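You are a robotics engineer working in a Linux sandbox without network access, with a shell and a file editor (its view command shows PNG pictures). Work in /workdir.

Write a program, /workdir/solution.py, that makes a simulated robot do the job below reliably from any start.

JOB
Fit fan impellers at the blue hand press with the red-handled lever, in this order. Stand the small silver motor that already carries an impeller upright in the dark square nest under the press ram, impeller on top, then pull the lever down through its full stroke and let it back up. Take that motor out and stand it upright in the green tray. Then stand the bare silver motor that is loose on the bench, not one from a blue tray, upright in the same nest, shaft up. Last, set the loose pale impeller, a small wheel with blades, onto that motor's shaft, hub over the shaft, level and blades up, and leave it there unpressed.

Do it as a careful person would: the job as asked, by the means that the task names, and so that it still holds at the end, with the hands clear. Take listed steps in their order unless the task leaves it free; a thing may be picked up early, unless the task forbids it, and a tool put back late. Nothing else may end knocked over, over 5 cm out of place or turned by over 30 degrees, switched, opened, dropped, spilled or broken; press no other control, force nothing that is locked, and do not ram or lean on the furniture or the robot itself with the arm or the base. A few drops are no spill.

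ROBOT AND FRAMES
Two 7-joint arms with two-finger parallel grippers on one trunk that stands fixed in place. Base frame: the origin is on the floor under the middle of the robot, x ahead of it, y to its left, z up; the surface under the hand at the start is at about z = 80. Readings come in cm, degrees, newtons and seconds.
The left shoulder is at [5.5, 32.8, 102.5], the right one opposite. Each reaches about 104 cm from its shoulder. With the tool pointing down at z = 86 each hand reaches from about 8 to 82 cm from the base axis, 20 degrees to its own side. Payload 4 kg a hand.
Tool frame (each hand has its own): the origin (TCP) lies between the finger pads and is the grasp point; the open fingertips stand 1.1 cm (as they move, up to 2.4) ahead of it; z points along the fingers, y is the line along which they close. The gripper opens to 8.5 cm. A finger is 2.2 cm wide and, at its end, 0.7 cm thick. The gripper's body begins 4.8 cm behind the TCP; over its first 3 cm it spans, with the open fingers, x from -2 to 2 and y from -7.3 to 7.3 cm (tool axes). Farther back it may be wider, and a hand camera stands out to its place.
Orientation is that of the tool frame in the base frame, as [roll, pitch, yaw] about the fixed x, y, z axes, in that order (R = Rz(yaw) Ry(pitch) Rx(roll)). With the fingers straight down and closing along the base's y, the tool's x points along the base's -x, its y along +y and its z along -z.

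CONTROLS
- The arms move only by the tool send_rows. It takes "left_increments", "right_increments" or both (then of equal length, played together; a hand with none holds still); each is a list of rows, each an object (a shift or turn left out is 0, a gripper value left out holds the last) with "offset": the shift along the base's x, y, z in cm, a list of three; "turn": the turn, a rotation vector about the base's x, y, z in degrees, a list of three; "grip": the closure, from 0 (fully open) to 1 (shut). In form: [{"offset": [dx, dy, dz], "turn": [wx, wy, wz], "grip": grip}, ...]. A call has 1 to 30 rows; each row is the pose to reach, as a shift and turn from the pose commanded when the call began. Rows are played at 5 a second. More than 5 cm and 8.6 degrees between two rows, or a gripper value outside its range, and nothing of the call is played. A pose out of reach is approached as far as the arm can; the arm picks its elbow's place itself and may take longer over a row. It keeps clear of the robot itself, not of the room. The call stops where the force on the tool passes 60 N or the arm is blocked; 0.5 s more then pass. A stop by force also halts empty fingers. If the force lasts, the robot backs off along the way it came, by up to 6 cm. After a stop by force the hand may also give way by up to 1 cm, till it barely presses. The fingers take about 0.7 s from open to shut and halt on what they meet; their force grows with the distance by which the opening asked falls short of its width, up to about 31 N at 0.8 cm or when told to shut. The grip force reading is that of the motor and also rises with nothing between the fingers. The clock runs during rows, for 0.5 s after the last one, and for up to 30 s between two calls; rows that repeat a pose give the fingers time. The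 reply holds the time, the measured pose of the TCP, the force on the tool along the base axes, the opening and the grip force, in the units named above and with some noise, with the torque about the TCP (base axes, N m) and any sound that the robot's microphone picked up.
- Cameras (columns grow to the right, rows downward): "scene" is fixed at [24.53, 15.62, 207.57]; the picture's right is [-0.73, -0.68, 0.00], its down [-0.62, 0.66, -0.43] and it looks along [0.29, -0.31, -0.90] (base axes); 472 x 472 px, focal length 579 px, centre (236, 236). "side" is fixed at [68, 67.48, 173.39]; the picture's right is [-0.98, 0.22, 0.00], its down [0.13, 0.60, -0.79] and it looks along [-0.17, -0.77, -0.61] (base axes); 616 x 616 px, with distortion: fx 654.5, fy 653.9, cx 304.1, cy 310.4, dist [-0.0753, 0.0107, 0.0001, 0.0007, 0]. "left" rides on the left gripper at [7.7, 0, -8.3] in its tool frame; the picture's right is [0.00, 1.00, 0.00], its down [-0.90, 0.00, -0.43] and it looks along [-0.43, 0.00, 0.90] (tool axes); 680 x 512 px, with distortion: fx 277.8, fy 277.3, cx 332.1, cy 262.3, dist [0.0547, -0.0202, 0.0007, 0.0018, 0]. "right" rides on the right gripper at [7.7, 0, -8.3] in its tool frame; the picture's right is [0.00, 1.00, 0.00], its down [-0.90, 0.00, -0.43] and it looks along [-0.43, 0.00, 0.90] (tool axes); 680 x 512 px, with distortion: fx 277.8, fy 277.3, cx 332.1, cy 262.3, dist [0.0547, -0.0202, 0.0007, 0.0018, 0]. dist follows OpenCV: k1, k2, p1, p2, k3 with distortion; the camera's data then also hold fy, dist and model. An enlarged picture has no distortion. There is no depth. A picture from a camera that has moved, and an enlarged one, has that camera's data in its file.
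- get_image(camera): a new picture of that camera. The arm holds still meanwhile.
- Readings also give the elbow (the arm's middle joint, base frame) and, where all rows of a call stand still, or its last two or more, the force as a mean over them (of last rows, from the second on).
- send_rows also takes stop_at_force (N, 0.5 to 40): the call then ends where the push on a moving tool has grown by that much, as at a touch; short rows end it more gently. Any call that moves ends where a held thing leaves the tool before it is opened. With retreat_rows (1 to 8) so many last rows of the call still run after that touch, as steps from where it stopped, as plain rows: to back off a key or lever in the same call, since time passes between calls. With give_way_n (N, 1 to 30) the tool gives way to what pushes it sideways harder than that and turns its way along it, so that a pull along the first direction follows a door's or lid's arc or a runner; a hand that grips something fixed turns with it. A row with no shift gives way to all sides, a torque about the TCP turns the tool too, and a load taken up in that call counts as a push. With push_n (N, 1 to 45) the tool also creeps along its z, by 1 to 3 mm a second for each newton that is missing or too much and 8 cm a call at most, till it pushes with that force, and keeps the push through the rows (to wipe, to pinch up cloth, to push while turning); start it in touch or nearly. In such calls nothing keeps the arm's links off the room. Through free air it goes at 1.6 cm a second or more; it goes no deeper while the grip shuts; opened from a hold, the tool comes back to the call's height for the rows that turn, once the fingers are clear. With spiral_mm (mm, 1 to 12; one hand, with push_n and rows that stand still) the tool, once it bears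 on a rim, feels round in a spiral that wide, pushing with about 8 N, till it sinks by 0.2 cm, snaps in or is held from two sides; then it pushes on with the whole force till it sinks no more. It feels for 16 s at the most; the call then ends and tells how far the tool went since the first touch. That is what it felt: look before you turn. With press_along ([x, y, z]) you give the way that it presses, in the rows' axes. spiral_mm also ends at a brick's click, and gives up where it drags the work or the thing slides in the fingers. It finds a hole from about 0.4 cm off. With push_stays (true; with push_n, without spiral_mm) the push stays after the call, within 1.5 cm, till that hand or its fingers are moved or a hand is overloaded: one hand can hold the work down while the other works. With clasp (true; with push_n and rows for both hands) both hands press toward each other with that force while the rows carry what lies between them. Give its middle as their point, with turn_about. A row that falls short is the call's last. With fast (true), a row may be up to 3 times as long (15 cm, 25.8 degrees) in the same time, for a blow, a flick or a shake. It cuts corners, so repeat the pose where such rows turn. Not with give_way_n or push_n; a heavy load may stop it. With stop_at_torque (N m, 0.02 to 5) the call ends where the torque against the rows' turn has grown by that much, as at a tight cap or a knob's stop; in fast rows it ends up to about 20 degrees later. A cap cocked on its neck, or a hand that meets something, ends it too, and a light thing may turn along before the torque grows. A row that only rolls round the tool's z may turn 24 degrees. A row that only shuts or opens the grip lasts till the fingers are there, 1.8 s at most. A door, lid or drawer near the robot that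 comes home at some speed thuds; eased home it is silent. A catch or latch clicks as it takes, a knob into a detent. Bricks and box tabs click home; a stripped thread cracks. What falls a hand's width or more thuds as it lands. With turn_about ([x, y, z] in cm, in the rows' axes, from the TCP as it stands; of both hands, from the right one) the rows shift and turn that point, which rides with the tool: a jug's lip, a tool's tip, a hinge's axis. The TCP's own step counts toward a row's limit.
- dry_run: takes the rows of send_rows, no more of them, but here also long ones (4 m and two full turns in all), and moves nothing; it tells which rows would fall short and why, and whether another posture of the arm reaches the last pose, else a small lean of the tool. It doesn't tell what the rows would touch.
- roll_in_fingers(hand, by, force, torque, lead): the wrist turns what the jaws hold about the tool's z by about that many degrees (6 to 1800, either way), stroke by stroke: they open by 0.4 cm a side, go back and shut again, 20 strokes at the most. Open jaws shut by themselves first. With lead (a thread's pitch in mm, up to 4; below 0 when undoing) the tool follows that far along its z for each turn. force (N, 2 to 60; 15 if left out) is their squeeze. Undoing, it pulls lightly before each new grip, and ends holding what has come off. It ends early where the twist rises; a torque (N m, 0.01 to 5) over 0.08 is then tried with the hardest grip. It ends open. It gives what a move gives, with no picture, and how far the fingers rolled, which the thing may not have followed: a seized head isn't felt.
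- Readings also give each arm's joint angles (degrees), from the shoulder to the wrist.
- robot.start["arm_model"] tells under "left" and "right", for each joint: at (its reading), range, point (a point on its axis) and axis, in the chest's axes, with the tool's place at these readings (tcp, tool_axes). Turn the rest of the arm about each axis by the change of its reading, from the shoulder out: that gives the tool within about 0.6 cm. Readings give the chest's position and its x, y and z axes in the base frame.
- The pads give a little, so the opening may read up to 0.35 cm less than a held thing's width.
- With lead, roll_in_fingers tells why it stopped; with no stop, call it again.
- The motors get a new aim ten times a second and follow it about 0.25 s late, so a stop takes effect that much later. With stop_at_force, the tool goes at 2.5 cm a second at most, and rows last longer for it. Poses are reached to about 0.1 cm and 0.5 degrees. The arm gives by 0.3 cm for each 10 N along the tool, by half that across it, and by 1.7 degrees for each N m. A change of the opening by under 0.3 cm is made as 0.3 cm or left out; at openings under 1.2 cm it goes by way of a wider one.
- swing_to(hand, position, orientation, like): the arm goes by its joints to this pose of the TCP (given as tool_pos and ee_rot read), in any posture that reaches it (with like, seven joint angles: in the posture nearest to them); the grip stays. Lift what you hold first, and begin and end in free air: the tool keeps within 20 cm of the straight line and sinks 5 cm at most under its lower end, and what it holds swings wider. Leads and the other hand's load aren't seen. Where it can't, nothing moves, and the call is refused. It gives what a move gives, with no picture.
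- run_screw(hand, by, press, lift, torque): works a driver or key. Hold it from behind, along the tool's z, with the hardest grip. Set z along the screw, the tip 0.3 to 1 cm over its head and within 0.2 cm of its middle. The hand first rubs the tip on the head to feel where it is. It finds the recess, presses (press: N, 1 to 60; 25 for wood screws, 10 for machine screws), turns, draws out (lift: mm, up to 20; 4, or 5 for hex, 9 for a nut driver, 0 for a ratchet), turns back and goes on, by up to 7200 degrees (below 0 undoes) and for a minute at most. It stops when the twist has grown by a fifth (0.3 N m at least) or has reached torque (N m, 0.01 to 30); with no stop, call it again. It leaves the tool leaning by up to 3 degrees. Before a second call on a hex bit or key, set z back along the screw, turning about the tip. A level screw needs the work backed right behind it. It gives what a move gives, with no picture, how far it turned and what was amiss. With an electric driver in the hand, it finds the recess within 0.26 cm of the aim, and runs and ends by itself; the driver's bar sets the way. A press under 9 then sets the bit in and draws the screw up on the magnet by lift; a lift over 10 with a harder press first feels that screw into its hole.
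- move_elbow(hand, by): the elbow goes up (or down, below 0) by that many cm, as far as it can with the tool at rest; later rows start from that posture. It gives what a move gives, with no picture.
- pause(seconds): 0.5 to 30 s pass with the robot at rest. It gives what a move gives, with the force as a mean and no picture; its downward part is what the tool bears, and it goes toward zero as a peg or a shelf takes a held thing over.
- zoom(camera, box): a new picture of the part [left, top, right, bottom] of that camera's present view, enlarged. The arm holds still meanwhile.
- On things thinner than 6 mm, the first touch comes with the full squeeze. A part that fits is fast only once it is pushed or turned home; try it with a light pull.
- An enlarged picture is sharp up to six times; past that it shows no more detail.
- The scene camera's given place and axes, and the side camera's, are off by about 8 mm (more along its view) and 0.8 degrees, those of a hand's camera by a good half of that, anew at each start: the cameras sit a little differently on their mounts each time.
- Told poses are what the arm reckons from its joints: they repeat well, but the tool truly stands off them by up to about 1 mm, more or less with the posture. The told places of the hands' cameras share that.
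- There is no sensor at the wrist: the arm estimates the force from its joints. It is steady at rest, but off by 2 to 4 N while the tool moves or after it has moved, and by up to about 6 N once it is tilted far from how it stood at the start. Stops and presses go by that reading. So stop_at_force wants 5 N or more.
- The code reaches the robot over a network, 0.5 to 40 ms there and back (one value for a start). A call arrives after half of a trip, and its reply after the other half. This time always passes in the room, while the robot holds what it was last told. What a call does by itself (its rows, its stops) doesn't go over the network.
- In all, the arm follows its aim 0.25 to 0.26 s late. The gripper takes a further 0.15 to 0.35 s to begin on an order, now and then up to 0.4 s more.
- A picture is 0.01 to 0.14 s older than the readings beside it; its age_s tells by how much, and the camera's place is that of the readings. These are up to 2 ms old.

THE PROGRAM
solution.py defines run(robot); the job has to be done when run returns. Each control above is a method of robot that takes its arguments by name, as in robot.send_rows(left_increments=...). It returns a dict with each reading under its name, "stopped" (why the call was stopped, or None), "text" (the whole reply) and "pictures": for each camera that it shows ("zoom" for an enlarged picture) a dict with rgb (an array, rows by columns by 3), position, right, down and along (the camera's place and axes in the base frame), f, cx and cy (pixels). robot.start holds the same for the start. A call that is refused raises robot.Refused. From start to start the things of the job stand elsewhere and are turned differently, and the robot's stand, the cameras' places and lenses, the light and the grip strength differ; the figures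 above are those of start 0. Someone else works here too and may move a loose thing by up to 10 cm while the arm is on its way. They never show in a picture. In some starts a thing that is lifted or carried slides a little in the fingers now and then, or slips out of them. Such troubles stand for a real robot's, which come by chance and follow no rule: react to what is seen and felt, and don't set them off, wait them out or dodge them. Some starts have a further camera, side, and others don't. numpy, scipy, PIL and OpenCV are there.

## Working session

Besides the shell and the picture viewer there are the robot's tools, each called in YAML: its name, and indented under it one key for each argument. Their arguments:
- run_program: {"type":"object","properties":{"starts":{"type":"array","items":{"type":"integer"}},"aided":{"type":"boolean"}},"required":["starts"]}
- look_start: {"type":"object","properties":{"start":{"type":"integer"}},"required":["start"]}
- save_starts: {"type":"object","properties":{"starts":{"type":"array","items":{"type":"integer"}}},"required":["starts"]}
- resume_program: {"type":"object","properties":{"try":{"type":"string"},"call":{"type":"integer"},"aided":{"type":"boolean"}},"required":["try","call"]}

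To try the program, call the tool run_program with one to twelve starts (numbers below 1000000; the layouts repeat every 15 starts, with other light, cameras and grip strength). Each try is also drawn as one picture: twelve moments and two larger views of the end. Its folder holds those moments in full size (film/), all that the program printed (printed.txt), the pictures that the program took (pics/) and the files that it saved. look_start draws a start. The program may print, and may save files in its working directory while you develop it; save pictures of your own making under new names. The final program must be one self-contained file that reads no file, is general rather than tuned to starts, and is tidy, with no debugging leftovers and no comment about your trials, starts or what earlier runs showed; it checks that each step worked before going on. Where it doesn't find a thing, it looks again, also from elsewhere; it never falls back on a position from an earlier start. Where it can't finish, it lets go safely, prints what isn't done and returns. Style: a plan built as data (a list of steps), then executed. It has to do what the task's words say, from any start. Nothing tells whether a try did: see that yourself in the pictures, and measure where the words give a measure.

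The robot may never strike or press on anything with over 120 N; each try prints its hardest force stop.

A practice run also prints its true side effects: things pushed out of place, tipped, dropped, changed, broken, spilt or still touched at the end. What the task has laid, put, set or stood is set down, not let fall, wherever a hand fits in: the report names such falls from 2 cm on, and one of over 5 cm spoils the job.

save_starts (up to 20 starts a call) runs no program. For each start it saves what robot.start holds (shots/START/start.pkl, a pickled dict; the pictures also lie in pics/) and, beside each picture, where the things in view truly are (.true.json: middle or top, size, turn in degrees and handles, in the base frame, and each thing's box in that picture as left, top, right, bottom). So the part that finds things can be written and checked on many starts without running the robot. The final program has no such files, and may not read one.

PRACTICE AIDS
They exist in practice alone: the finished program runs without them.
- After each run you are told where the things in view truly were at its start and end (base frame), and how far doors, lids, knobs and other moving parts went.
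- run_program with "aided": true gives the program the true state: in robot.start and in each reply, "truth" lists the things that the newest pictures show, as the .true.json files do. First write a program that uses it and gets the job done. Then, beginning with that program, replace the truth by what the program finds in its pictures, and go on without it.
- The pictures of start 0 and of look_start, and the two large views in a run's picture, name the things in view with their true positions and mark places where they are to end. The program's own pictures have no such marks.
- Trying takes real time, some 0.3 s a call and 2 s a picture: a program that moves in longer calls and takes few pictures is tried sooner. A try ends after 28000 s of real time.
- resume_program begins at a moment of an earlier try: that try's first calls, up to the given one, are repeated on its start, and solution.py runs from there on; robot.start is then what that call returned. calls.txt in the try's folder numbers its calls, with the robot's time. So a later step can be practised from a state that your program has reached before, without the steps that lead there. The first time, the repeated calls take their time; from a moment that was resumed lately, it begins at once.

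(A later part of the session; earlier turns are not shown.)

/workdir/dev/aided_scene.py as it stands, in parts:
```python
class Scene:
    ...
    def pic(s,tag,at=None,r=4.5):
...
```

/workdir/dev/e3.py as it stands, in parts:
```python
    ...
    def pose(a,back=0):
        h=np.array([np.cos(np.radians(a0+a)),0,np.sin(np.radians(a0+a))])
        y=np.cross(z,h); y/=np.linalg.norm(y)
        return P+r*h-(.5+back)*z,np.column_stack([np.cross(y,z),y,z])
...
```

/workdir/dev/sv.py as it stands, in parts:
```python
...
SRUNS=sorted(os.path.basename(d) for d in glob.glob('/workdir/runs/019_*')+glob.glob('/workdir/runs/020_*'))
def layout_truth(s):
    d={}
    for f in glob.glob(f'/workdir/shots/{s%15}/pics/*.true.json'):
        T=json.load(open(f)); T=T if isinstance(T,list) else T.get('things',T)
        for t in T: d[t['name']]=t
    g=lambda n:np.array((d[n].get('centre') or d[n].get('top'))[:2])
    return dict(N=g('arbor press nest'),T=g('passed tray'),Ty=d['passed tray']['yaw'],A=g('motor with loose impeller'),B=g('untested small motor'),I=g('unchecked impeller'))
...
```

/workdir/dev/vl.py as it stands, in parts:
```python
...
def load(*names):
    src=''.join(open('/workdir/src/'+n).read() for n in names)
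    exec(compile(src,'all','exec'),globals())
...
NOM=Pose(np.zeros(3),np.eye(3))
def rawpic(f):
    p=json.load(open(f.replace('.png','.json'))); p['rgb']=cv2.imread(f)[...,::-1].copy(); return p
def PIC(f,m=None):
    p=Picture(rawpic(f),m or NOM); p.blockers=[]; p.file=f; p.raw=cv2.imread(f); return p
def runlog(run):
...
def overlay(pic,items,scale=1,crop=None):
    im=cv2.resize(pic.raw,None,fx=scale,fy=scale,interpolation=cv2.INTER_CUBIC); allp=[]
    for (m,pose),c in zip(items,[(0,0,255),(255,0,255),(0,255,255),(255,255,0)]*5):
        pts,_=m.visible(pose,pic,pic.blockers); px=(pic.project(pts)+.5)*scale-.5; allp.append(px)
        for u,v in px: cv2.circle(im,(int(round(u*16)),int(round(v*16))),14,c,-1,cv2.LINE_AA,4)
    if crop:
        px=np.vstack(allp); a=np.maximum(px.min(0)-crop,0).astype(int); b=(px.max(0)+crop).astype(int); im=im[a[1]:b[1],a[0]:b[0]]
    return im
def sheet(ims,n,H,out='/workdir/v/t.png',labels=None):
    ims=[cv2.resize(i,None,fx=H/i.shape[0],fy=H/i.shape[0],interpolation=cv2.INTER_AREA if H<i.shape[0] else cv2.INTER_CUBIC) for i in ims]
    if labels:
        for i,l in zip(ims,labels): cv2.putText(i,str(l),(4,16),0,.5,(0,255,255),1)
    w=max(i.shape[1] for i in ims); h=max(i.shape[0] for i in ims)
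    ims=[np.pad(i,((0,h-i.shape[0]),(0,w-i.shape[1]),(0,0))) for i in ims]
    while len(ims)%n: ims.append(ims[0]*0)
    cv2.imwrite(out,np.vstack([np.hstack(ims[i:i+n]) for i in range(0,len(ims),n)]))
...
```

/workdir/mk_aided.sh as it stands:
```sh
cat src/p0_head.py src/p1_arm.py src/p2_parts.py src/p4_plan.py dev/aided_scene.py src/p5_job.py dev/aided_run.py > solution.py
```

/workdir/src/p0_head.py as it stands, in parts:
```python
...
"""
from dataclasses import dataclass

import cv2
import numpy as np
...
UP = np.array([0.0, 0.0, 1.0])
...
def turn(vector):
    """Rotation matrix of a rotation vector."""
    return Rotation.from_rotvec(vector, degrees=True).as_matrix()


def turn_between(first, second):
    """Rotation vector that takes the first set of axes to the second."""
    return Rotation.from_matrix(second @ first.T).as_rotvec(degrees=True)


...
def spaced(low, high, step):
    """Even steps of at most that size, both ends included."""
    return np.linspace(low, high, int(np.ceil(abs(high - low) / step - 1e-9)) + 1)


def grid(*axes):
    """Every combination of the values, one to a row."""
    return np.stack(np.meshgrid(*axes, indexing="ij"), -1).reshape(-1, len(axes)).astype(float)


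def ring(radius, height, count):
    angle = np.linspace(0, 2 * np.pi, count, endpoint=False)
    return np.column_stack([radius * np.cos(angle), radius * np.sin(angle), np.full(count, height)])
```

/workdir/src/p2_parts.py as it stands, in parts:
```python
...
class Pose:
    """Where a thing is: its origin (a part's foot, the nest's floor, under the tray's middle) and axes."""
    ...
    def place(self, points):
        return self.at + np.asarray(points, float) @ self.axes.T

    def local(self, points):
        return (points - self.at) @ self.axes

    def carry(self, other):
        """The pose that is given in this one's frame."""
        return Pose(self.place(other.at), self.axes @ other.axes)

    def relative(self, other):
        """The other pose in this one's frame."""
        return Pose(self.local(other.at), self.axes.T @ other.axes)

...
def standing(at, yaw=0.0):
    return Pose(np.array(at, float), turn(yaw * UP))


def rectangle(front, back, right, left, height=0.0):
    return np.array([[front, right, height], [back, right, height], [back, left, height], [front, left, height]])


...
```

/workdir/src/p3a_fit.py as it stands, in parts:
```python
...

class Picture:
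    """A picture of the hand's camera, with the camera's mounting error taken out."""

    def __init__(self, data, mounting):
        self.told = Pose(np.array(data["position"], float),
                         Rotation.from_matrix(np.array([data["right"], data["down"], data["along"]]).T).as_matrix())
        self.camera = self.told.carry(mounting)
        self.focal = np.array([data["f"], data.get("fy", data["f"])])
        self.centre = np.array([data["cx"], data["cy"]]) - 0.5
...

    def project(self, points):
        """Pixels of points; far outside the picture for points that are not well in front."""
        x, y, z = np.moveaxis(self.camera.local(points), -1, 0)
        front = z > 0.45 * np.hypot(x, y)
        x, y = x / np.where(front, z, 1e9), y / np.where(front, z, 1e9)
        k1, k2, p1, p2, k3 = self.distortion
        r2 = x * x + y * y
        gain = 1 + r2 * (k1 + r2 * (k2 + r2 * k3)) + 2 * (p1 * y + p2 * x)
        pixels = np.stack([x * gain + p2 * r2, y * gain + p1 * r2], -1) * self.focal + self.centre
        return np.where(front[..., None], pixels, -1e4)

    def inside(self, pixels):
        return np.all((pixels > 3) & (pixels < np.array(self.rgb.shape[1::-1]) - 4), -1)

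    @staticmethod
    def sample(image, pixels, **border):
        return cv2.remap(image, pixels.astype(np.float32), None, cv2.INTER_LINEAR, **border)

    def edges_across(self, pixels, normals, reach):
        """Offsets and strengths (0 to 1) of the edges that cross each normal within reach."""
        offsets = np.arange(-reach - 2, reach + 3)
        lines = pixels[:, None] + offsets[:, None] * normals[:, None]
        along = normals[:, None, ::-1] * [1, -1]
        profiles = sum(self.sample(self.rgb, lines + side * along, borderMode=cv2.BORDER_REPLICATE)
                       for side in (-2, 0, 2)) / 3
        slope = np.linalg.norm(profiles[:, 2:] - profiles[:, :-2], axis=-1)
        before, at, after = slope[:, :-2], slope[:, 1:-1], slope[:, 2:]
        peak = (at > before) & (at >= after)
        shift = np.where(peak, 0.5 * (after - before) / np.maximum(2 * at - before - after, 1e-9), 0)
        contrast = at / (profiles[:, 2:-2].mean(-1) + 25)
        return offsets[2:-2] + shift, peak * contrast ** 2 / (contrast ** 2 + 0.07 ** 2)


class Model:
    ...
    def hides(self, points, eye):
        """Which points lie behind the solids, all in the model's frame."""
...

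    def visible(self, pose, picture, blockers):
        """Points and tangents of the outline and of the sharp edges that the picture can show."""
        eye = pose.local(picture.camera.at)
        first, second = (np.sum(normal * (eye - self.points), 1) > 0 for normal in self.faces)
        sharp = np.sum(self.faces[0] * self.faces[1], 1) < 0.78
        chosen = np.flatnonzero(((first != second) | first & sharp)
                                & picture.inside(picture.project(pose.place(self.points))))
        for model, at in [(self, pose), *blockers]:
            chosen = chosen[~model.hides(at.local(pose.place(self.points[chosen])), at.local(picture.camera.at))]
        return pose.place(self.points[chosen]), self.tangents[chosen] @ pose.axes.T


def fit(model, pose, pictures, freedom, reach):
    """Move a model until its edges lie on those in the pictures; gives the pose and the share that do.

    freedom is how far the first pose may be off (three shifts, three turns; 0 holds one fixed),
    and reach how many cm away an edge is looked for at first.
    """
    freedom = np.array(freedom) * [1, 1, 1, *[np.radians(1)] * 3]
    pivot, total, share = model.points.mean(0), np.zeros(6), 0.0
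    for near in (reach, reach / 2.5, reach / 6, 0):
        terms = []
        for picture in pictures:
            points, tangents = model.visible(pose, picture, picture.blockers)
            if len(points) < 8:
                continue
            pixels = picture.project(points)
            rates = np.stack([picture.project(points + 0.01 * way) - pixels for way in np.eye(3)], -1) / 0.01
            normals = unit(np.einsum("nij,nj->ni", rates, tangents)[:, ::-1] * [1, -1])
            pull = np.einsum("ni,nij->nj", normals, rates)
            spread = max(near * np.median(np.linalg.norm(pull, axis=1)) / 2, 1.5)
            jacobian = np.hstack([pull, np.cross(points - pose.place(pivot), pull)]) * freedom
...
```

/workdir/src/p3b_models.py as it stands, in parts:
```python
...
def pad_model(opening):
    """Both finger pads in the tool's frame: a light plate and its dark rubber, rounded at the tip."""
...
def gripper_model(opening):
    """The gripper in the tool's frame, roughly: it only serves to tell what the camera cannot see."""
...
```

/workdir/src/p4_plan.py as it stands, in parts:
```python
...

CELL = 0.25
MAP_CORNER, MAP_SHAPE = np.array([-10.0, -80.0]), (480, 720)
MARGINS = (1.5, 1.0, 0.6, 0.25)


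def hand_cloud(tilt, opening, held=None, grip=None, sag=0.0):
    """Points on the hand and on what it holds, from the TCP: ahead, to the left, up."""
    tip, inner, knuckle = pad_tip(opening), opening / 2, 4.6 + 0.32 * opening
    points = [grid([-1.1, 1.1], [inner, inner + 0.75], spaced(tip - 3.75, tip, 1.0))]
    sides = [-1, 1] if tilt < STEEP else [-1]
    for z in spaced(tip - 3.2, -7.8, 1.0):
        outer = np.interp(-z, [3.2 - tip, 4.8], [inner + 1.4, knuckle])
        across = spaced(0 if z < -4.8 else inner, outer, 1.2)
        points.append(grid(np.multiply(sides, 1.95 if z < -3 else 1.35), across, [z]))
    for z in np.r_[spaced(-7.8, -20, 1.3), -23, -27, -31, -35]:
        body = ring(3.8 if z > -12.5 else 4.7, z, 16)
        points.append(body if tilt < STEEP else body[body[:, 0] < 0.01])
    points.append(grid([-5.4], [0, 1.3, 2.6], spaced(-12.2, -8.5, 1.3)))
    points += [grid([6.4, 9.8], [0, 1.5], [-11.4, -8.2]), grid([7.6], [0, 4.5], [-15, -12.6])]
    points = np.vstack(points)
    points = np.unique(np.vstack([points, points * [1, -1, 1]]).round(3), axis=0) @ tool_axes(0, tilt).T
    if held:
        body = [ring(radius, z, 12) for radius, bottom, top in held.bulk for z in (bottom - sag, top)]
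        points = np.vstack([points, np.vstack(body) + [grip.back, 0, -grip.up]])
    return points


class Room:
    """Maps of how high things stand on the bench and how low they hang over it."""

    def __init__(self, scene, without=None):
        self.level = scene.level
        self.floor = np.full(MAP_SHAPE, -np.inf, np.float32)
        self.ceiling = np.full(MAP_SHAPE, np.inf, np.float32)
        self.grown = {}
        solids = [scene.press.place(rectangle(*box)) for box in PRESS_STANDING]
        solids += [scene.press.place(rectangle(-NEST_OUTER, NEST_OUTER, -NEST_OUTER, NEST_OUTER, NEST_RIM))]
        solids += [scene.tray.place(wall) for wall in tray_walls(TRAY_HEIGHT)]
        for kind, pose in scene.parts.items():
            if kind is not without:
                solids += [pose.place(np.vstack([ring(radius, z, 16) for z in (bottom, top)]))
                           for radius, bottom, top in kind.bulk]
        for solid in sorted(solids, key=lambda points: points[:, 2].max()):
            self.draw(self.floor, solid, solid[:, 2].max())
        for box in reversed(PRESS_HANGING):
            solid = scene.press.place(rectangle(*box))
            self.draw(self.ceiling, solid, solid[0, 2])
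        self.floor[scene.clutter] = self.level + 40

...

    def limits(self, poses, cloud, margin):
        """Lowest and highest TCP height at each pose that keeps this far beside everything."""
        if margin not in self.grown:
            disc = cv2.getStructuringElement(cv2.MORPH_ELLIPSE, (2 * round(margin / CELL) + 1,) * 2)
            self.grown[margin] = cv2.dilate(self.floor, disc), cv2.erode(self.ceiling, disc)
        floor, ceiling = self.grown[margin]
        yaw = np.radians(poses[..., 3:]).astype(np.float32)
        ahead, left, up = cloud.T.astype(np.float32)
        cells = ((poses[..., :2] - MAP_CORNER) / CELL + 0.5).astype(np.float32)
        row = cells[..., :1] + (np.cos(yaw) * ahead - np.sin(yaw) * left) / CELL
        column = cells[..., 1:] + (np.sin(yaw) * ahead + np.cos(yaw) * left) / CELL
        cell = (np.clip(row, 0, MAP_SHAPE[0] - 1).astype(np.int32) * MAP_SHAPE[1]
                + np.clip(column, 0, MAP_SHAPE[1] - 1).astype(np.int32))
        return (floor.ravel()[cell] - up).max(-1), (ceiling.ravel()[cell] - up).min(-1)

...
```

View /workdir/v/t.png

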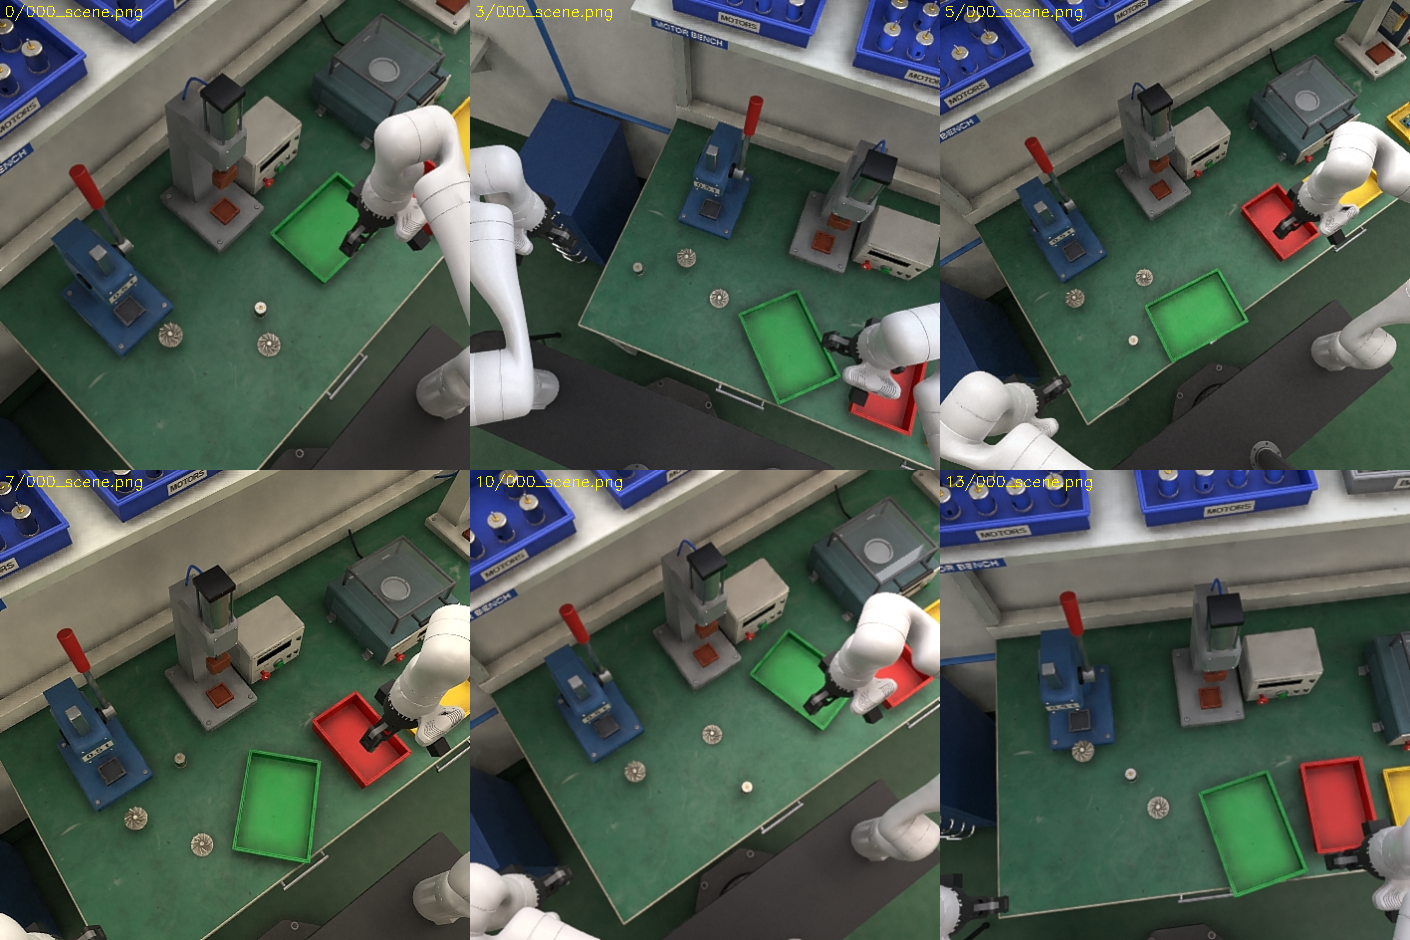

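```bash
cd /workdir && cat > dev/y2.py <<'E'
from sv import *
import pickle
def calib(z,tool,guess):
    p=PIC(z); m=pad_model(8.52)
    return [fit(m,Pose(tool.place(d),tool.axes),[p],[.6]*6,r)[1] for d,r in guess]
res={}
for run in SRUNS:
    L=json.load(open(f'/workdir/runs/{run}/log.json')); tools=[Pose(np.array(l['tcp']),np.array(l['axes'])) for l in L]
    Z=sorted(glob.glob(f'/workdir/runs/{run}/pics/*_zoom.png'))
    m=pad_model(8.52); out=[]
    for z,tool in zip(Z,tools):
        p=PIC(z); t0=time.time()
        rs=[(fit(m,Pose(tool.place(d),tool.axes),[p],[.6]*6,.5),d) for d in grid([-.9,-.3,.3,.9],[-.9,-.3,.3,.9],[-.8,0,.8])]
        (pose,s),d=max(rs,key=lambda r:r[0][1]); n=sum(r[0][1]>s-.03 for r in rs)
        rel=tool.relative(pose)
        print(run,round(s,2),n,rel.at.round(2),turn_between(np.eye(3),rel.axes).round(2),round(time.time()-t0,1))
        out.append((pose.relative(p.told),s))
    res[run]=[(o[0].at,o[0].axes,o[1]) for o in out]
pickle.dump(res,open('mounts.pkl','wb'))
E
cd dev && python y2.py
```

```text
019_start30 0.82 1 [ 0.62  0.05 -0.58] [0.12 0.44 0.55] 0.8
019_start30 0.8 5 [ 0.54 -0.07 -0.61] [0.05 0.5  0.51] 0.8
019_start31 0.84 4 [ 0.59 -0.06 -0.3 ] [-0.38  0.18 -0.22] 0.8
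019_start31 0.86 3 [ 0.46  0.04 -0.33] [-0.39  0.28 -0.22] 0.8
019_start32 0.81 3 [0.43 0.12 0.09] [0.18 0.19 0.05] 0.7
019_start32 0.83 4 [0.26 0.06 0.04] [0.19 0.13 0.07] 0.8
019_start33 0.82 6 [-0.35 -0.31  0.31] [-0.33 -0.1  -0.14] 0.7
019_start33 0.84 5 [-0.26 -0.26  0.35] [-0.24 -0.06 -0.05] 0.8
019_start34 0.82 4 [-0.56  0.32  0.18] [-0.07 -0.26 -0.2 ] 0.8
019_start34 0.83 5 [-0.55  0.2   0.12] [-0.25 -0.23 -0.16] 0.7
019_start35 0.84 3 [0.63 0.44 0.25] [ 0.12 -0.11  0.04] 0.7
019_start35 0.81 3 [0.41 0.44 0.15] [ 0.12 -0.27  0.02] 0.8
019_start36 0.8 2 [ 0.62  0.1  -1.07] [ 0.08 -0.35  0.03] 0.7
019_start36 0.8 2 [ 0.62  0.3  -1.09] [-0.01 -0.31 -0.01] 0.8
019_start37 0.78 3 [-0.36  0.52  1.16] [-0.29  0.07  0.1 ] 0.8
019_start37 0.79 3 [-0.48  0.36  1.04] [-0.4  -0.08  0.13] 0.8
019_start38 0.82 4 [0.48 0.27 0.1 ] [ 0.1  -0.08 -0.29] 0.8
019_start38 0.82 3 [ 0.36  0.35 -0.  ] [ 0.22 -0.23 -0.26] 0.8
019_start39 0.82 2 [ 0.49  0.08 -0.15] [ 0.02  0.6  -0.61] 0.8
019_start39 0.85 3 [ 0.3   0.16 -0.18] [-0.01  0.56 -0.54] 0.8
019_start40 0.81 2 [ 0.38 -0.4   0.05] [-0.1   0.39 -0.26] 0.8
019_start40 0.85 3 [ 0.22 -0.46 -0.07] [-0.13  0.3  -0.25] 0.8
019_start41 0.78 4 [-0.16  0.19  0.91] [-0.11  0.14  0.16] 0.7
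019_start41 0.79 3 [-0.15  0.37  0.93] [-0.12  0.1   0.16] 0.7
020_start42 0.78 1 [-0.5   0.03  0.84] [ 0.02 -0.2  -0.04] 0.7
020_start42 0.78 3 [-0.71  0.09  0.78] [ 0.03 -0.2  -0.06] 0.8
020_start43 0.8 2 [ 0.17 -0.12  0.09] [ 0.18 -0.32  0.08] 0.8
020_start43 0.81 3 [-0.01  0.04 -0.01] [-0.   -0.29  0.05] 0.8
020_start44 0.82 4 [-0.68 -0.11  0.45] [-0.38  0.18 -0.07] 0.7
020_start44 0.82 3 [-0.79  0.02  0.41] [-0.41  0.12 -0.04] 0.8
```

```bash
cd /workdir && cat >> dev/sv.py <<'E'
import pickle
def survey(run):
    L=json.load(open(f'/workdir/runs/{run}/log.json')); tools=[Pose(np.array(l['tcp']),np.array(l['axes'])) for l in L]
    W=sorted(glob.glob(f'/workdir/runs/{run}/pics/*_left.png'))
    a,R,s=pickle.load(open('/workdir/dev/mounts.pkl','rb'))[run][1]; mount=Pose(a,R); pics=[]
    for f,tool in zip(W,tools):
        p=PIC(f); p.camera=tool.carry(mount); p.blockers=[(gripper_model(8.52),tool)]; p.tool=tool; pics.append(p)
    return pics
E
cat > dev/y3.py <<'E'
from sv import *
def feat(rgb):
    l=np.log(rgb+4); return np.stack([l[...,1]-(l[...,0]+l[...,2])/2,l[...,2]-l[...,0],l.mean(-1)],-1)
for run in SRUNS:
    s=int(run.split('start')[1]); T=layout_truth(s); pics=survey(run)[1:]
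    def col(pts):
        o=[]
        for p in pics:
            px=p.project(pts); ok=p.inside(px); m,tool=p.blockers[0]; ok&=~m.hides(tool.local(pts),tool.local(p.camera.at))
            if ok.sum()>.8*len(pts): o.append(feat(p.sample(p.rgb,px[None])[0][ok]))
        return o
    N=np.r_[T['N'],83.8]
    S={'bench':grid(spaced(38,60,1),spaced(-15,20,1),[80]),'tray':standing(np.r_[T['T'],80.3],T['Ty']).place(grid(spaced(-8,8,1),spaced(-5,5,1),[0])),
       'plate':N+grid(spaced(-5,4,.5),[-5.5,-4.5,4.5,5.5],[-.8]),'nest':N+grid([-1,0,1],[-1,0,1],[0]),'wheel':np.vstack([ring(r,0,30) for r in(.5,1,1.5,2)])+np.r_[T['I'],80.7],
       'top':np.vstack([ring(r,0,20) for r in(.85,1.0)])+np.r_[T['B'],83.8]}
    print(s,end=' ')
    for n,pts in S.items():
        o=col(pts)
        if n=='top': print('top',' '.join(str(np.median(x,0).round(2)) for x in o),end='')
        elif o: print(n,np.median(np.vstack(o),0).round(2),end=' ')
    print()
E
cd dev && python y3.py
```

```text
30 bench [0.29 0.21 4.75] tray [0.64 0.23 4.88] plate [0.03 0.81 4.42] nest [-0.01  0.07  4.14] wheel [ 0.02 -0.1   4.97] top [0.01 0.   5.53] [ 0.   -0.02  5.49]
31 bench [0.32 0.2  4.59] tray [0.73 0.22 4.76] plate [0.03 0.77 4.4 ] nest [-0.02  0.07  4.15] wheel [ 0.02 -0.14  4.91] top [ 0.   -0.04  5.45] [ 0.   -0.03  5.34] [ 0.03 -0.14  4.83]
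32 bench [0.33 0.33 4.65] tray [0.73 0.37 4.7 ] plate [0.06 0.89 4.4 ] nest [0.01 0.19 4.17] wheel [ 0.04 -0.01  4.87] top [0.06 0.03 4.65] [0.05 0.03 4.68] [0.05 0.07 4.5 ]
33 bench [0.3  0.17 4.64] tray [0.68 0.15 4.88] plate [0.04 0.76 4.44] nest [-0.02  0.06  4.18] wheel [ 0.02 -0.16  4.94] top [ 0.01 -0.07  5.49] [ 0.03 -0.14  4.85]
34 bench [0.29 0.18 4.67] tray [0.71 0.22 4.84] plate [0.02 0.78 4.42] nest [-0.02  0.02  4.17] wheel [ 0.01 -0.15  4.93] top [ 0.01 -0.02  5.54] [ 0.   -0.02  5.54]
35 bench [0.32 0.26 4.61] tray [0.64 0.24 4.85] plate [0.04 0.89 4.36] nest [-0.01  0.17  4.  ] wheel [ 0.03 -0.08  4.81] top [ 0.02 -0.04  4.87]
36 bench [0.3  0.19 4.72] tray [0.63 0.19 4.92] plate [0.03 0.8  4.44] nest [-0.01  0.06  4.15] wheel [ 0.03 -0.12  4.93] top [ 0.01 -0.01  5.54] [ 0.01 -0.03  5.52]
37 bench [0.29 0.13 4.72] tray [0.63 0.16 4.95] plate [0.02 0.73 4.42] nest [-0.03  0.05  4.16] wheel [ 0.01 -0.17  5.  ] top [ 0.01 -0.13  4.82] [ 0.02 -0.14  4.7 ] [ 0.02 -0.13  4.6 ]
38 bench [0.3  0.2  4.71] tray [0.67 0.24 4.87] plate [0.04 0.82 4.41] nest [-0.01  0.1   4.07] wheel [ 0.03 -0.12  4.94] top [ 0.02 -0.08  4.98] [ 0.03 -0.07  4.92] [ 0.02 -0.06  4.86]
39 bench [0.29 0.2  4.67] tray [0.78 0.3  4.64] plate [0.04 0.82 4.35] nest [-0.    0.12  3.96] wheel [ 0.03 -0.12  4.84] top [ 0.01 -0.04  5.21] [ 0.01 -0.04  5.09] [ 0.04 -0.11  4.63]
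40 bench [0.3  0.15 4.59] tray [0.68 0.19 4.82] plate [0.03 0.75 4.36] nest [-0.02  0.03  4.12] wheel [ 0.02 -0.18  4.81] top [ 0.02 -0.16  4.94]
41 bench [0.3  0.09 4.57] tray [0.74 0.14 4.72] plate [0.02 0.67 4.39] nest [-0.03 -0.05  4.15] wheel [ 0.01 -0.23  4.95] top [-0.01 -0.14  5.36] [ 0.01 -0.2   4.91] [ 0.02 -0.28  4.77]
42 bench [0.32 0.14 4.59] tray [0.74 0.15 4.72] plate [0.05 0.72 4.4 ] nest [-0.    0.01  4.11] wheel [ 0.03 -0.19  4.95] top [ 0.03 -0.13  5.11] [ 0.04 -0.23  4.72]
43 bench [0.27 0.18 4.84] tray [0.66 0.24 4.95] plate [0.03 0.8  4.43] nest [-0.02  0.11  4.02] wheel [ 0.01 -0.12  4.98] top [ 0.01 -0.06  5.34] [ 0.01 -0.06  5.21] [ 0.02 -0.1   4.82]
44 bench [0.29 0.16 4.62] tray [0.79 0.27 4.66] plate [0.05 0.8  4.29] nest [-0.01  0.1   3.9 ] wheel [ 0.03 -0.15  4.83] top [ 0.02 -0.04  5.46] [ 0.04 -0.14  4.73]
```

```bash
cd /workdir && python - <<'E'
s=open('src/p3a_fit.py').read()
a=s.index('class Picture:'); b=s.index('    def project(self')
s=s[:a]+'''CELL = 0.25
MAP_CORNER, MAP_SHAPE = np.array([-10.0, -80.0]), (480, 720)
MAP_POINTS = np.dstack([MAP_CORNER + CELL * np.dstack(np.indices(MAP_SHAPE)), np.zeros(MAP_SHAPE)])


def cell_of(point):
    return tuple(np.clip(np.round((point[:2] - MAP_CORNER) / CELL), 0, np.subtract(MAP_SHAPE, 1)).astype(int))


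def draw(chart, points, value, corner=MAP_CORNER):
    """Fill the outline of the points, seen from above, on a map."""
    cells = np.round(16 * (points[:, :2] - corner) / CELL).astype(np.int32)
    return cv2.fillConvexPoly(chart, cv2.convexHull(cells[:, ::-1].copy()), float(value), shift=4)


def disc(radius):
    return cv2.getStructuringElement(cv2.MORPH_ELLIPSE, (2 * round(radius / CELL) + 1,) * 2)


def ramp(value, low, high):
    return np.clip((value - low) / (high - low), 0, 1)


class Picture:
    """A picture from a camera at a known pose; hand is the gripper in it, as a model and its pose."""

    def __init__(self, data, camera, hand=()):
        self.camera, self.hand = camera, list(hand)
        self.focal = np.array([data["f"], data.get("fy", data["f"])])
        self.centre = np.array([data["cx"], data["cy"]]) - 0.5
        self.distortion = np.array(data.get("dist", [0.0] * 5))
        self.rgb = cv2.GaussianBlur(np.asarray(data["rgb"], np.float32), (0, 0), 0.8)
        self.size = np.array(self.rgb.shape[1::-1])

'''+s[b:]
s=s.replace("(pixels < np.array(self.rgb.shape[1::-1]) - 4)","(pixels < self.size - 4)")
s=s.replace('''    def edges_across(''','''    @cached_property
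    def colours(self):
        """How much each pixel looks like bench or tray, like the tray, like the press and like a part."""
        red, green, blue = np.moveaxis(np.log(self.rgb + 4), -1, 0)
        greenness, blueness = green - (red + blue) / 2, blue - red
        greenish = ramp(greenness, 0.11, 0.19) * ramp(blueness, -0.5, -0.3)
        grey = ramp(np.abs(greenness), 0.19, 0.11) * ramp(np.abs(blueness), 0.55, 0.35)
        return {"green": greenish, "tray": greenish * ramp(greenness, 0.42, 0.54),
                "blue": (1 - greenish) * ramp(blueness, 0.35, 0.55), "pale": grey * ramp(green, 4.1, 4.4)}

    def uncovered(self, things):
        """Which pixels show none of these things, each a model and its pose."""
        columns, rows = self.size // 4
        pixels = 4 * grid(range(rows), range(columns))[:, ::-1] + 1.5
        rays = cv2.undistortPoints((pixels - self.centre) / self.focal, np.eye(3), self.distortion)[:, 0]
        far = self.camera.place(100 * np.column_stack([rays, np.ones(len(rays))]))
        covered = np.any([model.hides(pose.local(far), pose.local(self.camera.at)) for model, pose in things], axis=0)
        clear = cv2.erode(np.float32(~covered).reshape(rows, columns), None)
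        return cv2.resize(clear, tuple(self.size))

    @cached_property
    def past_hand(self):
        return self.uncovered(self.hand)

    def chart(self, image, height):
        """An image of the picture's size, laid onto the map of a level plane; 0 where nothing is seen."""
        return self.sample(image, self.project(MAP_POINTS + height * UP))

    def edges_across(''')
s=s.replace("def visible(self, pose, picture, blockers):","def visible(self, pose, picture, others):").replace("[(self, pose), *blockers]","[(self, pose), *picture.hand, *others]")
s=s.replace("def fit(model, pose, pictures, freedom, reach):","def fit(model, pose, pictures, freedom, reach, others=()):").replace("model.visible(pose, picture, picture.blockers)","model.visible(pose, picture, others)")
s=s.replace("and reach how many cm away an edge is looked for at first.","reach how many cm away an edge is looked for at first, and others are things that may hide it.")
s=s.rstrip()+'''


def match(pictures, colour, height, pattern, yaws=(0.0,)):
    """Maps of how well a pattern fits a colour at that height (1 at best), and at which yaw.

    The pattern is a list of outlines drawn one over the other, each with the weight of its field:
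    above 0 where the colour should be, below 0 where it should not.
    """
    votes = sum(each.chart(np.dstack([2 * each.colours[colour] - 1, np.ones_like(each.past_hand)])
                           * each.past_hand[..., None], height) for each in pictures)
    chart = votes[..., 0] / np.maximum(votes[..., 1], 1)
    half = round(max(np.linalg.norm(outline, axis=1).max() for outline, _ in pattern) / CELL)
    scores = []
    for yaw in yaws:
        fields = np.full((2 * half + 1,) * 2, -1, np.float32)
        for number, (outline, _) in enumerate(pattern):
            draw(fields, outline @ turn(yaw * UP).T, number, corner=-half * CELL)
        kernel = sum(weight * (fields == number) / np.sum(fields == number) for number, (_, weight) in enumerate(pattern))
        scores.append(cv2.filter2D(chart, -1, kernel, borderType=cv2.BORDER_CONSTANT))
    return np.max(scores, axis=0), np.array(yaws)[np.argmax(scores, axis=0)]


'''
open('src/p3a_fit.py','w').write(s)
s=open('src/p4_plan.py').read()
s=s.replace('''CELL = 0.25
MAP_CORNER, MAP_SHAPE = np.array([-10.0, -80.0]), (480, 720)
''','')
a=s.index('    @staticmethod\n    def draw'); b=s.index('    def limits')
s=s[:a]+s[b:]
s=s.replace('self.draw(','draw(')
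s=s.replace('''            disc = cv2.getStructuringElement(cv2.MORPH_ELLIPSE, (2 * round(margin / CELL) + 1,) * 2)
            self.grown[margin] = cv2.dilate(self.floor, disc), cv2.erode(self.ceiling, disc)''','''            self.grown[margin] = cv2.dilate(self.floor, disc(margin)), cv2.erode(self.ceiling, disc(margin))''')
open('src/p4_plan.py','w').write(s)
s=open('src/p0_head.py').read()
s=s.replace("from dataclasses import dataclass\n","from dataclasses import dataclass\nfrom functools import cached_property\n")
open('src/p0_head.py','w').write(s)
s=open('dev/vl.py').read()
s=s.replace("p=Picture(rawpic(f),m or NOM); p.blockers=[];","d=rawpic(f); told=Pose(np.array(d['position']),Rotation.from_matrix(np.array([d['right'],d['down'],d['along']]).T).as_matrix()); p=Picture(d,told.carry(m or NOM)); p.told=told;").replace("m.visible(pose,pic,pic.blockers)","m.visible(pose,pic,[])")
open('dev/vl.py','w').write(s)
s=open('dev/sv.py').read()
s=s.replace("p.blockers=","p.hand=")
open('dev/sv.py','w').write(s)
E
cat > dev/y4.py <<'E'
from sv import *
ims=[]
for run,k in [(SRUNS[0],3),(SRUNS[5],1),(SRUNS[9],2)]:
    p=survey(run)[k]; t0=time.time(); m=p.past_hand; print(time.time()-t0)
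    im=p.raw.copy(); e=cv2.Canny((m>.5).astype(np.uint8)*255,50,100); im=np.clip(im*1.5,0,255).astype(np.uint8); im[e>0]=(0,255,255)
    c=p.colours; cl=np.dstack([c['blue']+c['pale'],.4*c['green']+.6*c['tray']+c['pale'],c['pale']])
    ims+=[im,(np.clip(cl,0,1)*255).astype(np.uint8)]
sheet(ims,2,480)
E
cd dev && python y4.py
```

```text
0.0249326229095459
0.02541804313659668
0.02197742462158203
```

View /workdir/v/t.png

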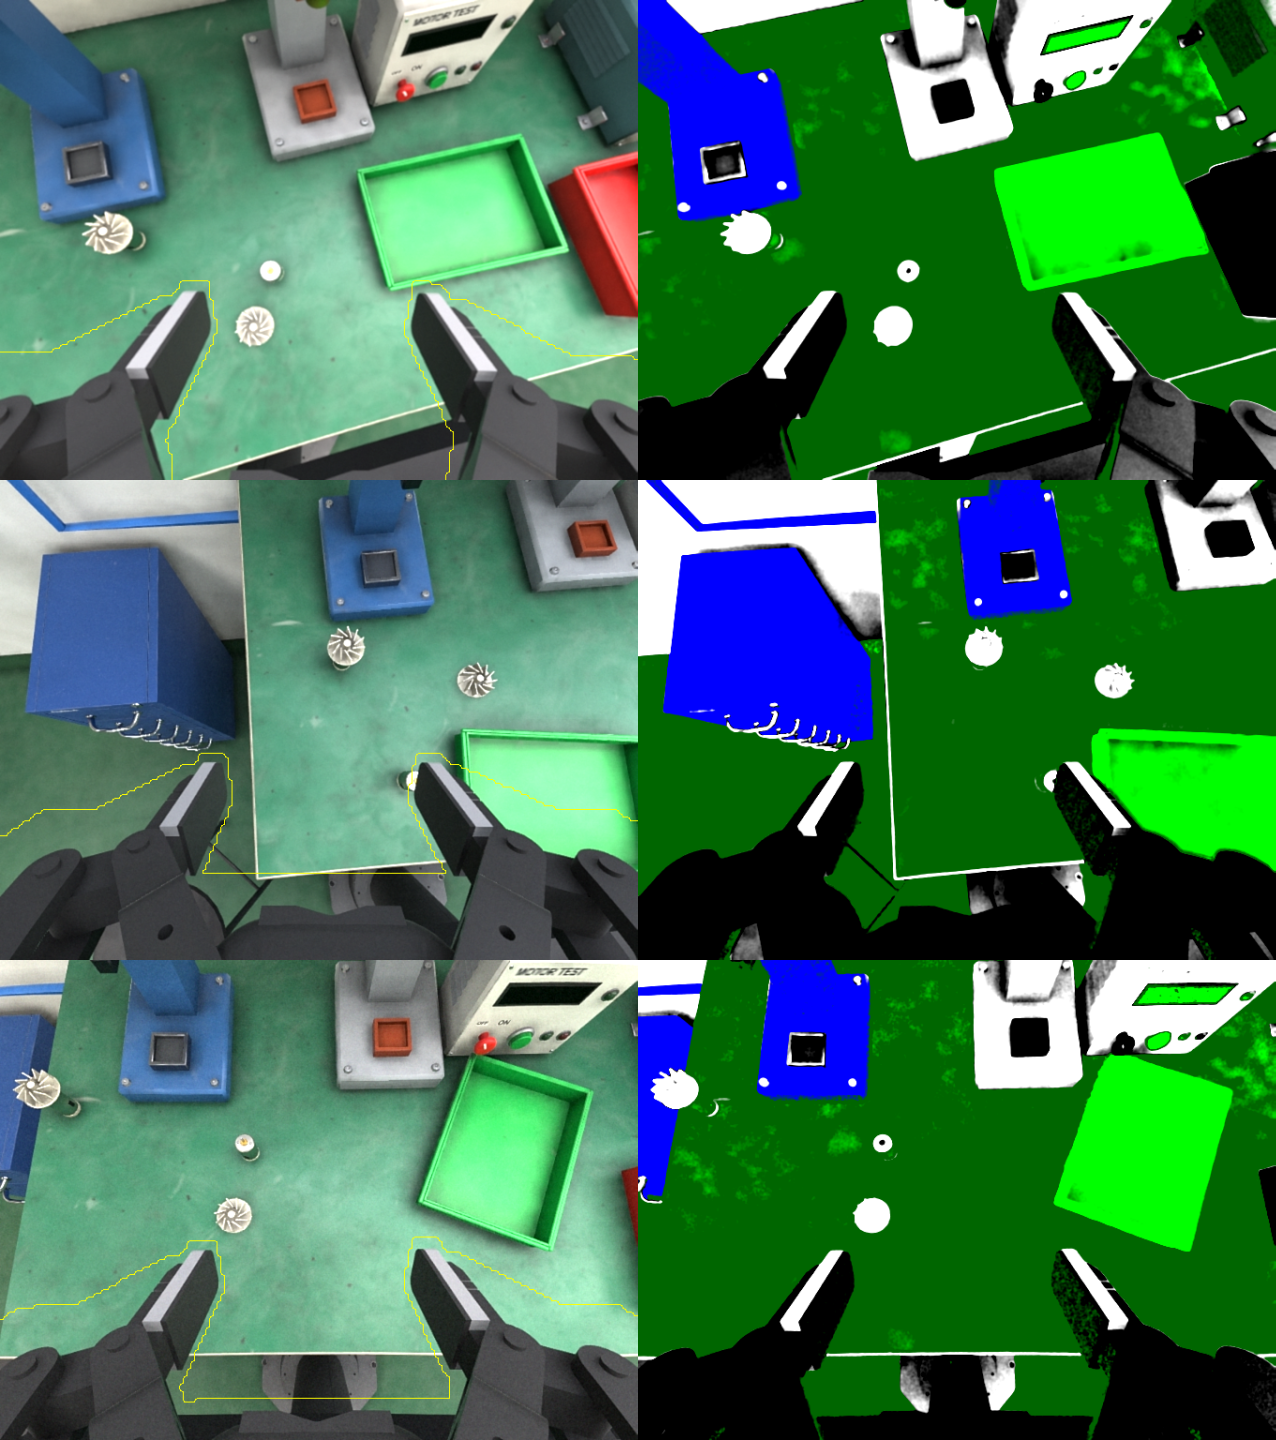

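```bash
cd /workdir && cat > dev/y5.py <<'E'
from sv import *
ims=[]
for run in [SRUNS[i] for i in (0,2,5,9,11,12,13,14)]:
    pics=survey(run)[1:]
    out=[]
    for p in pics:
        r,g,b=np.moveaxis(np.log(cv2.GaussianBlur(p.rgb,(0,0),1.5)+4),-1,0)
        gr=(p.colours['green']*p.past_hand>.9)
        hue=(b-r); G=g-(r+b)/2
        mid=gr.copy(); mid[:,:250]=0; mid[:,450:]=0; mid[300:]=0
        h0=np.median(hue[mid&(G<.42)]); 
        out.append(p.chart(np.dstack([ramp(hue-h0,-.25,.1)*gr,gr]).astype(np.float32),80))
    o=sum(out); ims.append(cv2.applyColorMap((255*o[...,0]/np.maximum(o[...,1],1)).astype(np.uint8)[::-1,::-1][20:400,60:],cv2.COLORMAP_JET))
sheet(ims,2,340)
E
cd dev && python y5.py
```

```text
(no output)
```

View /workdir/v/t.png

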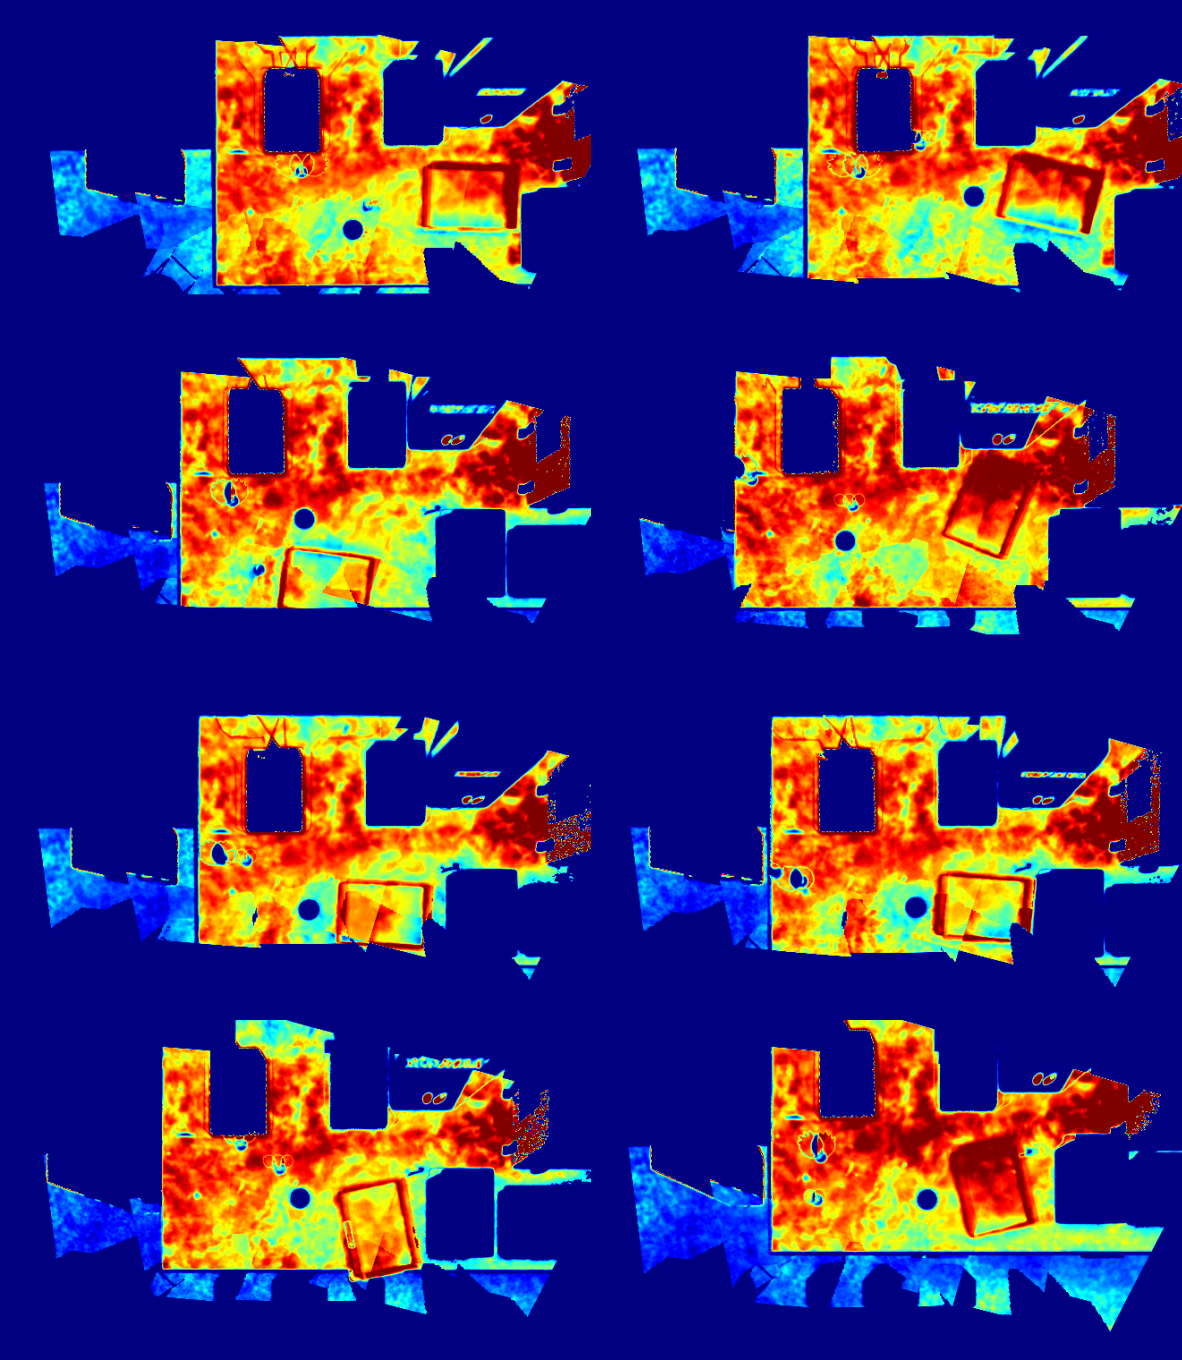

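```bash
cd /workdir && cat > dev/y6.py <<'E'
from sv import *
PRESS_PATTERN=[(rectangle(-10,6,-12,12),-.3),(rectangle(-6.5,6,-8.5,8.5),0),(rectangle(-5.6,6,-7.5,7.5),.45),(rectangle(-2.6,2.6,-2.6,2.6),-.25)]
TRAY_PATTERN=[(rectangle(-15,15,-11.5,11.5),-.5),(rectangle(-12.4,12.4,-8.9,8.9),.5)]
WP=[(ring(3.9,0,24),-.5),(ring(2.9,0,24),0),(ring(2.4,0,24),.35),(ring(1.7,0,24),.15)]
MP=[(ring(2.4,0,24),-.4),(ring(1.6,0,24),0),(ring(1.15,0,24),.45),(ring(.6,0,24),0),(ring(.35,0,24),-.15)]
def two(sc,true):
    d=np.linalg.norm(MAP_POINTS[...,:2]-true,axis=-1)
    i=np.unravel_index(np.where(d<2,sc,-9).argmax(),MAP_SHAPE); j=np.unravel_index(np.where(d>5,sc,-9).argmax(),MAP_SHAPE)
    return f'{sc[i]:.2f} e{d[i]:.1f} /{sc[j]:.2f} {MAP_POINTS[j][:2].round().astype(int)}',i
if __name__=='__main__':
  for run in SRUNS:
    s=int(run.split('start')[1]); T=layout_truth(s); pics=survey(run)[1:]; t0=time.time()
    sc,y=match(pics,'blue',83,PRESS_PATTERN,spaced(-40,40,8)); o,i=two(sc,T['N']); print(s,'N',o,y[i],end=' | ')
    sc,y=match(pics,'tray',82.5,TRAY_PATTERN,spaced(0,175,5)); o,i=two(sc,T['T']); print('T',o,round((y[i]-T['Ty']+90)%180-90),end=' | ')
    for n,h,P in (('A',85.3,WP),('I',80.6,WP),('B',83.8,MP)):
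        print(n,two(match(pics,'pale',h,P)[0],T[n])[0],end=' | ')
    print(round(time.time()-t0,1))
E
cd dev && python y6.py
```

```text
30 N 0.85 e0.6 /0.38 [58  3] 0.0 | T 0.86 e0.4 /0.62 [ 50 -40] 2 | A 0.95 e0.3 /0.64 [ 41 -15] | I 0.96 e0.2 /0.49 [ 75 -58] | B 0.86 e0.3 /0.46 [48 43] | 1.4
31 N 0.85 e0.5 /0.38 [59  8] 0.0 | T 0.82 e0.1 /0.62 [ 38 -17] 0 | A 0.96 e0.1 /0.48 [63 61] | I 0.97 e0.2 /0.50 [80 32] | B 0.93 e0.1 /0.41 [ 69 -49] | 1.4
32 N 0.86 e0.5 /0.39 [59  3] 0.0 | T 0.84 e0.0 /0.58 [ 51 -37] 2 | A 0.95 e0.2 /0.47 [63 58] | I 0.98 e0.0 /0.49 [ 74 -59] | B 0.86 e0.0 /0.46 [48 43] | 1.4
33 N 0.85 e0.6 /0.38 [59  8] 0.0 | T 0.77 e0.1 /0.55 [ 44 -21] 1 | A 0.96 e0.1 /0.47 [64 61] | I 0.98 e0.1 /0.50 [80 32] | B 0.91 e0.1 /0.43 [ 70 -50] | 1.4
34 N 0.85 e0.5 /0.38 [58  8] 0.0 | T 0.70 e0.2 /0.47 [ 40 -24] 2 | A 0.91 e0.3 /0.47 [64 62] | I 0.98 e0.1 /0.48 [66 66] | B 0.87 e0.1 /0.41 [ 69 -50] | 1.5
35 N 0.84 e0.8 /0.38 [64 13] 0.0 | T 0.68 e0.4 /0.43 [42 -7] -3 | A 0.97 e0.3 /0.56 [65 64] | I 0.96 e0.2 /0.56 [68 70] | B 0.82 e0.0 /0.44 [ 58 -64] | 1.4
36 N 0.85 e0.5 /0.38 [58  8] 0.0 | T 0.74 e0.1 /0.52 [ 46 -36] 3 | A 0.96 e0.3 /0.48 [63 61] | I 0.95 e0.0 /0.48 [80 32] | B 0.88 e0.3 /0.52 [48 43] | 1.4
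37 N 0.82 e0.5 /0.37 [64 13] 0.0 | T 0.81 e0.3 /0.54 [ 48 -19] 0 | A 0.95 e0.0 /0.49 [ 58 -68] | I 0.98 e0.1 /0.53 [84 37] | B 0.93 e0.1 /0.46 [51 50] | 1.5
38 N 0.82 e1.0 /0.37 [69  8] 0.0 | T 0.87 e0.2 /0.61 [ 44 -18] -1 | A 0.97 e0.2 /0.53 [ 64 -73] | I 0.97 e0.2 /0.51 [58 25] | B 0.92 e0.0 /0.46 [ 80 -50] | 1.5
39 N 0.85 e0.8 /0.38 [64 22] 0.0 | T 0.82 e0.2 /0.54 [ 56 -21] 2 | A 0.88 e0.2 /0.48 [79 48] | I 0.97 e0.1 /0.51 [84 46] | B 0.89 e0.2 /0.39 [ 62 -49] | 1.5
40 N 0.85 e0.5 /0.38 [58  8] 0.0 | T 0.79 e0.2 /0.54 [ 53 -40] -1 | A 0.95 e0.0 /0.48 [63 61] | I 0.95 e0.2 /0.52 [80 32] | B 0.93 e0.2 /0.43 [ 57 -63] | 1.4
41 N 0.84 e0.2 /0.37 [58  8] 0.0 | T 0.70 e0.4 /0.48 [ 40 -16] -2 | A 0.95 e0.2 /0.50 [41  2] | I 0.98 e0.2 /0.50 [56 23] | B 0.96 e0.0 /0.41 [50 52] | 1.4
42 N 0.85 e0.2 /0.38 [59 13] 0.0 | T 0.82 e0.1 /0.63 [ 42 -19] 0 | A 0.97 e0.2 /0.55 [64 65] | I 0.97 e0.2 /0.55 [81 37] | B 0.89 e0.1 /0.48 [49 50] | 1.4
43 N 0.81 e1.2 /0.46 [72 18] 0.0 | T 0.85 e0.0 /0.53 [ 50 -16] -2 | A 0.93 e0.1 /0.49 [31 -3] | I 0.97 e0.1 /0.55 [29 -4] | B 0.90 e0.1 /0.46 [55 53] | 1.3
44 N 0.80 e1.0 /0.37 [74 12] 0.0 | T 0.80 e0.2 /0.55 [ 61 -22] 1 | A 0.96 e0.2 /0.48 [87 51] | I 0.98 e0.1 /0.51 [70 23] | B 0.90 e0.1 /0.56 [55 47] | 1.5
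```

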